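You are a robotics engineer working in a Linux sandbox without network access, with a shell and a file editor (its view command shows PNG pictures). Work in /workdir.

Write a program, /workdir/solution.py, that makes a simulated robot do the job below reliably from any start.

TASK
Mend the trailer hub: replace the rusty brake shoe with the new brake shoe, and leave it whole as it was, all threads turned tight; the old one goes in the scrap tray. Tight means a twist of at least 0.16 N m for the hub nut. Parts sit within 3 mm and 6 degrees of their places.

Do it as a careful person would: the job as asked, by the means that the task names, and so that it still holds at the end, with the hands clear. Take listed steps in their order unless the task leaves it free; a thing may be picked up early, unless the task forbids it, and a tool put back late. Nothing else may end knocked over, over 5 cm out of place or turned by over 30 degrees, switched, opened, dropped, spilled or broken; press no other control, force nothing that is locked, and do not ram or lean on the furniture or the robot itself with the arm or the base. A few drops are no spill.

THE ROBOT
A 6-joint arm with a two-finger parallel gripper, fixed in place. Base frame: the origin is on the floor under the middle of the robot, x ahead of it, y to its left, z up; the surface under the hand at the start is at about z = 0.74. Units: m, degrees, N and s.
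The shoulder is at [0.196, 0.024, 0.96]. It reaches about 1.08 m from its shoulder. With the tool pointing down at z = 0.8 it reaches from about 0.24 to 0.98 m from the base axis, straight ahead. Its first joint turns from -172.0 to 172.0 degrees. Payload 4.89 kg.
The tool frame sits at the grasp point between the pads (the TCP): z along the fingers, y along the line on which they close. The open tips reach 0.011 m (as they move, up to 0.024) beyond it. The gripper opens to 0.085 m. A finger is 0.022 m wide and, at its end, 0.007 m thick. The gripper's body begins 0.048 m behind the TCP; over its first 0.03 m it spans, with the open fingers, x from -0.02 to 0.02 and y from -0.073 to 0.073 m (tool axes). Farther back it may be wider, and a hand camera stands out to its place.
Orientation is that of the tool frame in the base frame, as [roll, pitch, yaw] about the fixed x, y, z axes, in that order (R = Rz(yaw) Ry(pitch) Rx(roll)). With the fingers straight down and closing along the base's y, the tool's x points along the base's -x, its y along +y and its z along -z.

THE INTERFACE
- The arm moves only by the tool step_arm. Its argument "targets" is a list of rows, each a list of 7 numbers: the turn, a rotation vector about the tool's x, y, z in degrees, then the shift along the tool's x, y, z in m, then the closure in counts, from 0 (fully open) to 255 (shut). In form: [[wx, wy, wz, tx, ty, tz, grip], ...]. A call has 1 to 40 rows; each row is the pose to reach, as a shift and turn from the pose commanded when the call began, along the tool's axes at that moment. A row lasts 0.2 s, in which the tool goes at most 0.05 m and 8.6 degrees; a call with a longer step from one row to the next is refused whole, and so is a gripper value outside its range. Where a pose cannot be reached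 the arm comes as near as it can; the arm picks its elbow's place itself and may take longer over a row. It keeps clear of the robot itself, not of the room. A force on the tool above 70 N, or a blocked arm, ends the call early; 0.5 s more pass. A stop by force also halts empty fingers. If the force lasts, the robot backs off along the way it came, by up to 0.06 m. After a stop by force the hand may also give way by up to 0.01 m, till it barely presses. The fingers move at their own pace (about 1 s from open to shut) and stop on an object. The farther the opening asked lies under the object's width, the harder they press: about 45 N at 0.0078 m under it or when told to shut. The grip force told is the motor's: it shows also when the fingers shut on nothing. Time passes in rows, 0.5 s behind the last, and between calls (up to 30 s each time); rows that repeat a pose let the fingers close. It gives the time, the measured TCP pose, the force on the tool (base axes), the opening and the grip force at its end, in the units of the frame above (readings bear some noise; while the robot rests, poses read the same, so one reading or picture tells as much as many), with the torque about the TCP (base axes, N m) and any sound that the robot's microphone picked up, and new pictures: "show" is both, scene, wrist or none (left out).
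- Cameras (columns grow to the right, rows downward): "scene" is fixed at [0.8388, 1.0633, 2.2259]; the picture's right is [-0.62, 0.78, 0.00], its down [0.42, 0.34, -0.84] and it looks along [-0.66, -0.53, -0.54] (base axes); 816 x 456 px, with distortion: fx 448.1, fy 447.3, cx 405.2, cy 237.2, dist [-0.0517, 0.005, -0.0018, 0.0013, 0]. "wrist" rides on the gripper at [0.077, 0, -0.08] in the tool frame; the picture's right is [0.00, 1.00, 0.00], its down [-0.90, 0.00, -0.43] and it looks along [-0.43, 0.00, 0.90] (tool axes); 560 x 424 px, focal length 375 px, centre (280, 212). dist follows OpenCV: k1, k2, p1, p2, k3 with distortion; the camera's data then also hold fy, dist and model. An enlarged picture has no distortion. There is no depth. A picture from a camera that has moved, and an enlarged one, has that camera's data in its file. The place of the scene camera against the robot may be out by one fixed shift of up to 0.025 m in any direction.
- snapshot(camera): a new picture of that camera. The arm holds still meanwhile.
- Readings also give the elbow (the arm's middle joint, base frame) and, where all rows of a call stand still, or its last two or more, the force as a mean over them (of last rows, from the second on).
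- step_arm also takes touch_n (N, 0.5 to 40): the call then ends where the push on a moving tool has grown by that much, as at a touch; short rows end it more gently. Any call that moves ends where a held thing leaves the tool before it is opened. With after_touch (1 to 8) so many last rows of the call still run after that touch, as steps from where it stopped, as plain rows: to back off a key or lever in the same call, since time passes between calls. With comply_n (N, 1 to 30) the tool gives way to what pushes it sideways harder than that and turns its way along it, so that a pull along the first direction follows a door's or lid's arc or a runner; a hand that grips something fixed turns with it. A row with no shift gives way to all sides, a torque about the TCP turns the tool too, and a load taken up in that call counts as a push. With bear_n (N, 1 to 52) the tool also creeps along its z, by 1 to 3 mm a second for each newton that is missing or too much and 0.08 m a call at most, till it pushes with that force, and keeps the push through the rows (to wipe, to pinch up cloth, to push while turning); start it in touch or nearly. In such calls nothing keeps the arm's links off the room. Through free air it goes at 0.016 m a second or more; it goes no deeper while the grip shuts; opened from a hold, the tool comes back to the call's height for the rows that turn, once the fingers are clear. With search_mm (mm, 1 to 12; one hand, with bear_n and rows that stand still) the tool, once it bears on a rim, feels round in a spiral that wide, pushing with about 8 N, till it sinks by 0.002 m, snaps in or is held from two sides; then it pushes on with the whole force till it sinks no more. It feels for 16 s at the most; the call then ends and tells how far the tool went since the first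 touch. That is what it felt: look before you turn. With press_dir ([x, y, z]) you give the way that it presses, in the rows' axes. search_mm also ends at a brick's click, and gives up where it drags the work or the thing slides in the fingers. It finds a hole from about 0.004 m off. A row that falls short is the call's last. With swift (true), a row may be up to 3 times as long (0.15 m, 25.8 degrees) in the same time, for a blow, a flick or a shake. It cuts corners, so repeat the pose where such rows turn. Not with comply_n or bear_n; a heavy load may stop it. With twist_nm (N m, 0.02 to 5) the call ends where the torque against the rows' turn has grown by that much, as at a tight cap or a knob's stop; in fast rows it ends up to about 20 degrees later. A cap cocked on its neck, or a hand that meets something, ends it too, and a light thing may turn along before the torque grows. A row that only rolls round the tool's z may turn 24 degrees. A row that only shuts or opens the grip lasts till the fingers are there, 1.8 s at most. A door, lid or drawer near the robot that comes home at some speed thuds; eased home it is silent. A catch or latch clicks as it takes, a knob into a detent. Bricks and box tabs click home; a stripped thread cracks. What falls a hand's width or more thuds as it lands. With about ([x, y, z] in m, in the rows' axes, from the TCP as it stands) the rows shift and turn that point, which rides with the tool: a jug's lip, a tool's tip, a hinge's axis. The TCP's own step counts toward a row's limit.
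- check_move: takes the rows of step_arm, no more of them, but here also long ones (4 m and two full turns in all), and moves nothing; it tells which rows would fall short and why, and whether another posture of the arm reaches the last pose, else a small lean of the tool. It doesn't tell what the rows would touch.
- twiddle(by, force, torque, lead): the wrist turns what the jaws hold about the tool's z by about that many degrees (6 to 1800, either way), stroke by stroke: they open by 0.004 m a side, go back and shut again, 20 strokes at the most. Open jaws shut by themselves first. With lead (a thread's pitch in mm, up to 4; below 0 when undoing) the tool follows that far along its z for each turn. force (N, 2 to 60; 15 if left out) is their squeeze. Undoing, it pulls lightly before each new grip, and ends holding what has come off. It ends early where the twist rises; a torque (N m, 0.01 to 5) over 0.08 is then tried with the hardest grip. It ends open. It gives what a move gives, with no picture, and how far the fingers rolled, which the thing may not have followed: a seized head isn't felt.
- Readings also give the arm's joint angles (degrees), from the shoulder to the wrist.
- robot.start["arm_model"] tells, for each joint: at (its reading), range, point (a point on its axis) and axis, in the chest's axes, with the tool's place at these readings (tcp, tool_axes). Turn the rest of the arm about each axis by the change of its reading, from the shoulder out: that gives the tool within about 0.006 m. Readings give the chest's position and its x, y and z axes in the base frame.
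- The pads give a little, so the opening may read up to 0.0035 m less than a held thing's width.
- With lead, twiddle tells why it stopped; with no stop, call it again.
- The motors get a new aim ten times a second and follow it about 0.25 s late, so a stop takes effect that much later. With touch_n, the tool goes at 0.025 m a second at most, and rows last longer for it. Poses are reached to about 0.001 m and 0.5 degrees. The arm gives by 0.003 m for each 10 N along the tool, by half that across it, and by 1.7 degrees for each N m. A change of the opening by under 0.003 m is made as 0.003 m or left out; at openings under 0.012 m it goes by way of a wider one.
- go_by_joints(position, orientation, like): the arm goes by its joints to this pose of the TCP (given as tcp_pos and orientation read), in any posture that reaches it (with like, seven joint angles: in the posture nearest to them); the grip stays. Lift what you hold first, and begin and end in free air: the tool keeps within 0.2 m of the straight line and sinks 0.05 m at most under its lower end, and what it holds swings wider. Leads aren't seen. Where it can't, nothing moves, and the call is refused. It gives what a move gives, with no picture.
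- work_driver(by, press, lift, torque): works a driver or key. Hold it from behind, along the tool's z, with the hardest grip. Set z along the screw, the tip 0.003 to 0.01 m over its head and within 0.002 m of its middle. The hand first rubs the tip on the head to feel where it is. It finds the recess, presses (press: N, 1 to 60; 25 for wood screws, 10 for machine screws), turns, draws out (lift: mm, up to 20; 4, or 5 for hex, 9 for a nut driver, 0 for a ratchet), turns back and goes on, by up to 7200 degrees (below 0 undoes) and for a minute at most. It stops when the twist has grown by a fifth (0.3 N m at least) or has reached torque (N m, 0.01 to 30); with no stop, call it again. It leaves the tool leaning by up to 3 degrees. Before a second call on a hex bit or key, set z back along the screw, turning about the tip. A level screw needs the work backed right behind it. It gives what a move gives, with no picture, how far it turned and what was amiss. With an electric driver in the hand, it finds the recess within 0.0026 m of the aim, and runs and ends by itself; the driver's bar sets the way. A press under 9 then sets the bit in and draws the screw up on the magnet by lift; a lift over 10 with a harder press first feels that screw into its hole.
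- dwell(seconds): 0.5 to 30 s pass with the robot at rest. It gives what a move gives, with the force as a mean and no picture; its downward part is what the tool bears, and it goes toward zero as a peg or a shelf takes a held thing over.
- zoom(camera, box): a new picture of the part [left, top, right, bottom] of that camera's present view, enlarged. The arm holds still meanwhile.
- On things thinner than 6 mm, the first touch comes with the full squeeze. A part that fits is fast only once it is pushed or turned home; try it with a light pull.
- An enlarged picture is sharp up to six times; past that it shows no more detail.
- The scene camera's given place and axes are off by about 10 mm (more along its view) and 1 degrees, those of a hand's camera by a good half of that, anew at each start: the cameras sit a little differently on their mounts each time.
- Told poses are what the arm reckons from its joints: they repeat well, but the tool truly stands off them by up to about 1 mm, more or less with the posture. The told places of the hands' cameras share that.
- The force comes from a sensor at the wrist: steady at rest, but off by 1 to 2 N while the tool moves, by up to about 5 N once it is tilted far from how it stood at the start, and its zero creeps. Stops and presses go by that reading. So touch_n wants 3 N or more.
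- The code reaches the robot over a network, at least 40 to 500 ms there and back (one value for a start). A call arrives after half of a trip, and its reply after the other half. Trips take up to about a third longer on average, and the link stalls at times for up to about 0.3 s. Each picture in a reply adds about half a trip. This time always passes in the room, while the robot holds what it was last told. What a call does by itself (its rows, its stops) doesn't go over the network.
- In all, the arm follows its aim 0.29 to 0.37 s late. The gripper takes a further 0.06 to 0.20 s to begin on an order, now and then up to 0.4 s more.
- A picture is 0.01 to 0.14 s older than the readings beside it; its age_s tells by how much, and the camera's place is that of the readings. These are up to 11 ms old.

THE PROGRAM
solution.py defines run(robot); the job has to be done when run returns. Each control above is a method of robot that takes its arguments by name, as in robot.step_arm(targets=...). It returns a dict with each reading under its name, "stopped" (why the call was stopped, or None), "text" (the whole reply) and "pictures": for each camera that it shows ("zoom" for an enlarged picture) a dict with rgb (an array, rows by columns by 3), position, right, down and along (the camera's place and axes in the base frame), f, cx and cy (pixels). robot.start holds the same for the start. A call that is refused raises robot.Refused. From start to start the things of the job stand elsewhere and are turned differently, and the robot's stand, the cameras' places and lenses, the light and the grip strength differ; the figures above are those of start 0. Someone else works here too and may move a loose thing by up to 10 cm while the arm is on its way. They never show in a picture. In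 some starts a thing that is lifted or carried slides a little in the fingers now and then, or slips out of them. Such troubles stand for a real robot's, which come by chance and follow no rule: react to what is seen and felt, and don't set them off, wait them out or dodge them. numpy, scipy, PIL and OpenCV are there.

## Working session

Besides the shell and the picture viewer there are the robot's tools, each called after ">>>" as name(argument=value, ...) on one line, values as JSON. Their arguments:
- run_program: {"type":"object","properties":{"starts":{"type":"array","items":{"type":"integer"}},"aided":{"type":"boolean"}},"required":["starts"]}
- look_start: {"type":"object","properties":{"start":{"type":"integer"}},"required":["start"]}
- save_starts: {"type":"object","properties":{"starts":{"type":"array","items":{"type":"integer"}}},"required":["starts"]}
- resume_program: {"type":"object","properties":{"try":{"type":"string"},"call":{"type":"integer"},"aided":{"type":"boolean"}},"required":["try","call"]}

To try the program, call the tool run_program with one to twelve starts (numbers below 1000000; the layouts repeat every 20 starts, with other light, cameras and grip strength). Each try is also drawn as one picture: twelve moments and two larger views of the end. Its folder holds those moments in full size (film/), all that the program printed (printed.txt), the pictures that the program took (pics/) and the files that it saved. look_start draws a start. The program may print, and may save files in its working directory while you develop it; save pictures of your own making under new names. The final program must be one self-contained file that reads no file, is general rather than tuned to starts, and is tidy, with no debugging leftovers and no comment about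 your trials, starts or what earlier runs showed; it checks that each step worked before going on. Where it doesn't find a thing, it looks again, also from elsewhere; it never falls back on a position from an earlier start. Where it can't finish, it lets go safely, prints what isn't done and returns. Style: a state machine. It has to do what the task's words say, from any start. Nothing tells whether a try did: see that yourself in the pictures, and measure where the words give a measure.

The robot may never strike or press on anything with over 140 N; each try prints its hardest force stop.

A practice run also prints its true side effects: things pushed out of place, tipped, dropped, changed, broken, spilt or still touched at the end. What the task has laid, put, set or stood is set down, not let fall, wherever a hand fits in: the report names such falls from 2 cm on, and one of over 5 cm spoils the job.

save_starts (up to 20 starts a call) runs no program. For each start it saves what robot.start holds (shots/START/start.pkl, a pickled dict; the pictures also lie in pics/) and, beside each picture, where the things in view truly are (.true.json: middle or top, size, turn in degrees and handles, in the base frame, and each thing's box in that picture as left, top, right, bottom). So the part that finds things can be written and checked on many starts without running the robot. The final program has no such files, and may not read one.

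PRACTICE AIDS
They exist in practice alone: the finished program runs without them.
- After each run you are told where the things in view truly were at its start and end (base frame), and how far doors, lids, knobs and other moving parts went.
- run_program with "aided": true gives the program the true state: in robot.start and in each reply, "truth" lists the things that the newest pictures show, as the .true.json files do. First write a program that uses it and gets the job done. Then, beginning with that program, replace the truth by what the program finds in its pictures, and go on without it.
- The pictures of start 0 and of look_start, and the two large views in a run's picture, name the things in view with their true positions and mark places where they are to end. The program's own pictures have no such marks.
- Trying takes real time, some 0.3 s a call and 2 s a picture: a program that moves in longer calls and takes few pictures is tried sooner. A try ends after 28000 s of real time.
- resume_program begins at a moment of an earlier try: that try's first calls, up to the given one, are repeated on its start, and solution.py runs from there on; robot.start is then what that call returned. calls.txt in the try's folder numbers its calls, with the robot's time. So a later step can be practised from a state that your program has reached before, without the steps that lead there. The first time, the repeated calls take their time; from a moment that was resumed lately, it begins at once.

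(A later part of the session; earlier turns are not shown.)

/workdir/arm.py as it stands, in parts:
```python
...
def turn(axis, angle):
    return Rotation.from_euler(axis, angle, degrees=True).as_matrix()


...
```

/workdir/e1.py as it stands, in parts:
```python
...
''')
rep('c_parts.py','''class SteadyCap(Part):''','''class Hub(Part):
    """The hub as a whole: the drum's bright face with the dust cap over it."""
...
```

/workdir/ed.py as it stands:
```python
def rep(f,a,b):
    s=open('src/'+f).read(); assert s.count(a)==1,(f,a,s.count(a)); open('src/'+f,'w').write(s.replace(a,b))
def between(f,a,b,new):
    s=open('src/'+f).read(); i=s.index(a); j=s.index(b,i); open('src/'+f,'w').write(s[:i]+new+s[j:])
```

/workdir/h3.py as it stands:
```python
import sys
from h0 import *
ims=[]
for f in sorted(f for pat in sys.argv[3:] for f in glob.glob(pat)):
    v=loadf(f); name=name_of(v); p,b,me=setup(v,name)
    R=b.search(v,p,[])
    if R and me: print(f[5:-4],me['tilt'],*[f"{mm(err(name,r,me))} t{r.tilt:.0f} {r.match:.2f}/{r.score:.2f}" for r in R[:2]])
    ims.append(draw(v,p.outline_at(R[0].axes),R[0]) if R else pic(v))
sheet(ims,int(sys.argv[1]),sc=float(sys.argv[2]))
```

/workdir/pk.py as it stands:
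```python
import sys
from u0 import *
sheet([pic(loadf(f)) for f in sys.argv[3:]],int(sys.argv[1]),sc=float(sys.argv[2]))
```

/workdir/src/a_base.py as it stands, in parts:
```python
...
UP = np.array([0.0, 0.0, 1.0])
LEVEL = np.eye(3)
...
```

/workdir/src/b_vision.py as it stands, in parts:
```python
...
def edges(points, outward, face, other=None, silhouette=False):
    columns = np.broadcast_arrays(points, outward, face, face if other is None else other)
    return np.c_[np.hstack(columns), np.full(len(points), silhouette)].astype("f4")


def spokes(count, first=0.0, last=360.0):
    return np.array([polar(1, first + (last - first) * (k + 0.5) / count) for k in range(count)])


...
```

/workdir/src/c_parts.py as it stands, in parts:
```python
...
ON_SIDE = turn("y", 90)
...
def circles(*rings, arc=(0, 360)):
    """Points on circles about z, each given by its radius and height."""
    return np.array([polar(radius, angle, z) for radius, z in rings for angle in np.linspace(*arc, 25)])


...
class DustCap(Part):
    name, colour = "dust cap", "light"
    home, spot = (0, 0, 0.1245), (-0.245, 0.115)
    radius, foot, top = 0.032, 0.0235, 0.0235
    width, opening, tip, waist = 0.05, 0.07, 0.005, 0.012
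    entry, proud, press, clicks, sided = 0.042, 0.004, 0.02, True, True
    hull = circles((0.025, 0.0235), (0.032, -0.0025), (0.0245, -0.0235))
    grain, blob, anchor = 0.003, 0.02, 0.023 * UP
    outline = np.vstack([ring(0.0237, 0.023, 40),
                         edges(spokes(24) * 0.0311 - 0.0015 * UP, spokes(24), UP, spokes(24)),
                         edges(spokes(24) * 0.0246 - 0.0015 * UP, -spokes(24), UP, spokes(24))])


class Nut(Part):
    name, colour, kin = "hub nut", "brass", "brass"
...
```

>>> run_program(starts=[100,115,142,149], aided=true)

```text
start 100: the program ran to its end; ended at 314 s after 172 calls; force stops 0; side effects: none; picture: runs/037_start100/film.png
truly, at the start (base frame, m): brake shoe middle [0.447, -0.616, 0.761], turned 171.0 degrees; brake drum middle [0.27, -0.67, 0.815], turned 180.0 degrees; dust cap middle [0.27, -0.67, 0.87], turned 180.0 degrees; shoe scrap top [0.605, -0.595, 0.749], turned 180.0 degrees
truly, at the end (base frame, m): brake shoe middle [0.447, -0.616, 0.761], turned 171.0 degrees; spacer tube middle [0.27, -0.67, 0.823], turned -180.0 degrees; brake drum middle [0.27, -0.671, 0.815], turned 180.0 degrees; small bearing middle [0.161, -0.579, 0.76], turned -180.0 degrees; thrust washer middle [0.321, -0.513, 0.748], turned 170.0 degrees; hub nut middle [0.237, -0.528, 0.753], turned 0.0 degrees; dust cap middle [0.025, -0.59, 0.774], turned -80.0 degrees; shoe scrap top [0.605, -0.595, 0.749], turned 180.0 degrees; stub axle stand middle [0.27, -0.67, 0.816], turned 180.0 degrees; brake pan middle [0.27, -0.65, 0.746], turned 180.0 degrees; brake leaflet middle [0.336, -0.993, 0.873], turned -177.0 degrees; scrap tray middle [0.605, -0.595, 0.76], turned 180.0 degrees
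take off the small bearing: it has left the fingers
Giving up: there is no room for the brake drum. Not done: take off the brake drum; measure the brake; take off the steady cap; take off the steady spr
END t 313.6 calls 172

start 115: the program ran to its end; ended at 539 s after 282 calls; force stops 0; side effects: none; picture: runs/037_start115/film.png
truly, at the start (base frame, m): brake shoe middle [0.864, -0.168, 0.761], turned -135.0 degrees; brake drum middle [0.806, -0.353, 0.815], turned -135.0 degrees; dust cap middle [0.806, -0.353, 0.87], turned -135.0 degrees; shoe scrap top [0.99, -0.063, 0.749], turned -135.0 degrees
truly, at the end (base frame, m): brake shoe middle [0.84, -0.319, 0.791], turned 45.0 degrees; steady spring middle [0.849, -0.311, 0.799], turned -135.0 degrees; return spring middle [0.783, -0.325, 0.788], turned -144.0 degrees; brake shoe middle [0.864, -0.168, 0.761], turned -135.0 degrees; steady spring middle [0.702, -0.437, 0.751], turned -134.0 degrees; return spring middle [0.836, -0.383, 0.794], turned -135.0 degrees; large bearing middle [0.806, -0.353, 0.79], turned -135.0 degrees; spacer tube middle [0.806, -0.353, 0.823], turned -135.0 degrees; brake drum middle [0.655, -0.569, 0.783], turned -135.0 degrees; small bearing middle [0.673, -0.36, 0.761], turned -33.0 degrees; thrust washer middle [0.73, -0.23, 0.748], turned -180.0 degrees; steady cap middle [0.849, -0.311, 0.812], turned -135.0 degrees; steady cap middle [0.661, -0.414, 0.75], turned -105.0 degrees; hub nut middle [0.684, -0.277, 0.753], turned 45.0 degrees; dust cap middle [0.552, -0.444, 0.769], turned -130.0 degrees; rusty brake shoe middle [0.772, -0.387, 0.791], turned -135.0 degrees
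take off the return spring: it is not where it seemed to be
Giving up: too many attempts. Not done: take off the return spring; take off the return spring; find the scrap tray; scrap the rusty brake shoe; fit t
END t 539.3 calls 282

start 142: the program ran to its end; ended at 576 s after 311 calls; force stops 0; side effects: none; picture: runs/037_start142/film.png
truly, at the start (base frame, m): brake shoe middle [0.792, -0.002, 0.761], turned 33.0 degrees; brake drum middle [0.735, -0.212, 0.815], turned -135.0 degrees; dust cap middle [0.735, -0.212, 0.87], turned -135.0 degrees; shoe scrap top [0.919, 0.078, 0.749], turned -135.0 degrees; stub axle stand middle [0.735, -0.212, 0.816], turned -135.0 degrees
truly, at the end (base frame, m): brake shoe middle [0.769, -0.178, 0.791], turned 45.0 degrees; steady spring middle [0.778, -0.17, 0.799], turned -135.0 degrees; return spring middle [0.735, -0.103, 0.758], turned -180.0 degrees; brake shoe middle [0.792, -0.002, 0.761], turned 33.0 degrees; steady spring middle [0.629, -0.299, 0.751], turned -137.0 degrees; return spring middle [0.749, -0.247, 0.789], turned -163.0 degrees; large bearing middle [0.735, -0.212, 0.79], turned -135.0 degrees; spacer tube middle [0.735, -0.212, 0.823], turned -135.0 degrees; brake drum middle [0.585, -0.428, 0.783], turned -135.0 degrees; small bearing middle [0.526, -0.229, 0.752], turned -165.0 degrees; thrust washer middle [0.659, -0.089, 0.748], turned -134.0 degrees; steady cap middle [0.778, -0.17, 0.812], turned -135.0 degrees; hub nut middle [0.585, -0.139, 0.753], turned -135.0 degrees; dust cap middle [0.481, -0.305, 0.769], turned -133.0 degrees; rusty brake shoe middle [0.701, -0.246, 0.791], turned -135.0 degrees; shoe scrap top [0.919, 0.078, 0.749], turned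 -135.0 degrees
take off the return spring: the fingers met something on their way
Giving up: too many attempts. Not done: take off the return spring; find the scrap tray; scrap the rusty brake shoe; fit the new brake shoe
END t 576.2 calls 311

start 149: the program ran to its end; ended at 553 s after 318 calls; force stops 0; side effects: none; picture: runs/037_start149/film.png
truly, at the start (base frame, m): brake shoe middle [0.793, -0.097, 0.761], turned -135.0 degrees; brake drum middle [0.736, -0.283, 0.815], turned -135.0 degrees; dust cap middle [0.736, -0.283, 0.87], turned -135.0 degrees; shoe scrap top [0.919, 0.007, 0.749], turned -135.0 degrees; stub axle stand middle [0.736, -0.283, 0.816], turned -135.0 degrees; brake pan middle [0.721, -0.268, 0.746], turned -135.0 degrees
truly, at the end (base frame, m): brake shoe middle [0.769, -0.249, 0.791], turned 45.0 degrees; return spring middle [0.735, -0.174, 0.758], turned 180.0 degrees; brake shoe middle [0.793, -0.097, 0.761], turned -135.0 degrees; steady spring middle [0.594, -0.408, 0.751], turned -137.0 degrees; return spring middle [0.757, -0.313, 0.785], turned -158.0 degrees; large bearing middle [0.735, -0.282, 0.79], turned -135.0 degrees; spacer tube middle [0.735, -0.282, 0.823], turned -135.0 degrees; brake drum middle [0.584, -0.499, 0.783], turned -135.0 degrees; small bearing middle [0.607, -0.288, 0.762], turned -38.0 degrees; thrust washer middle [0.658, -0.159, 0.748], turned -148.0 degrees; steady cap middle [0.778, -0.24, 0.812], turned -135.0 degrees; steady cap middle [0.59, -0.345, 0.75], turned -135.0 degrees; hub nut middle [0.612, -0.206, 0.753], turned 165.0 degrees; dust cap middle [0.481, -0.393, 0.769], turned -120.0 degrees; rusty brake shoe middle [0.702, -0.317,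 0.791], turned -135.0 degrees; shoe scrap top [0.919, 0.007, 0.749], turned -135.0 degrees
take off the return spring: it is not where it seemed to be
Giving up: too many attempts. Not done: take off the return spring; find the scrap tray; scrap the rusty brake shoe; fit the new brake shoe
END t 553.2 calls 318
```

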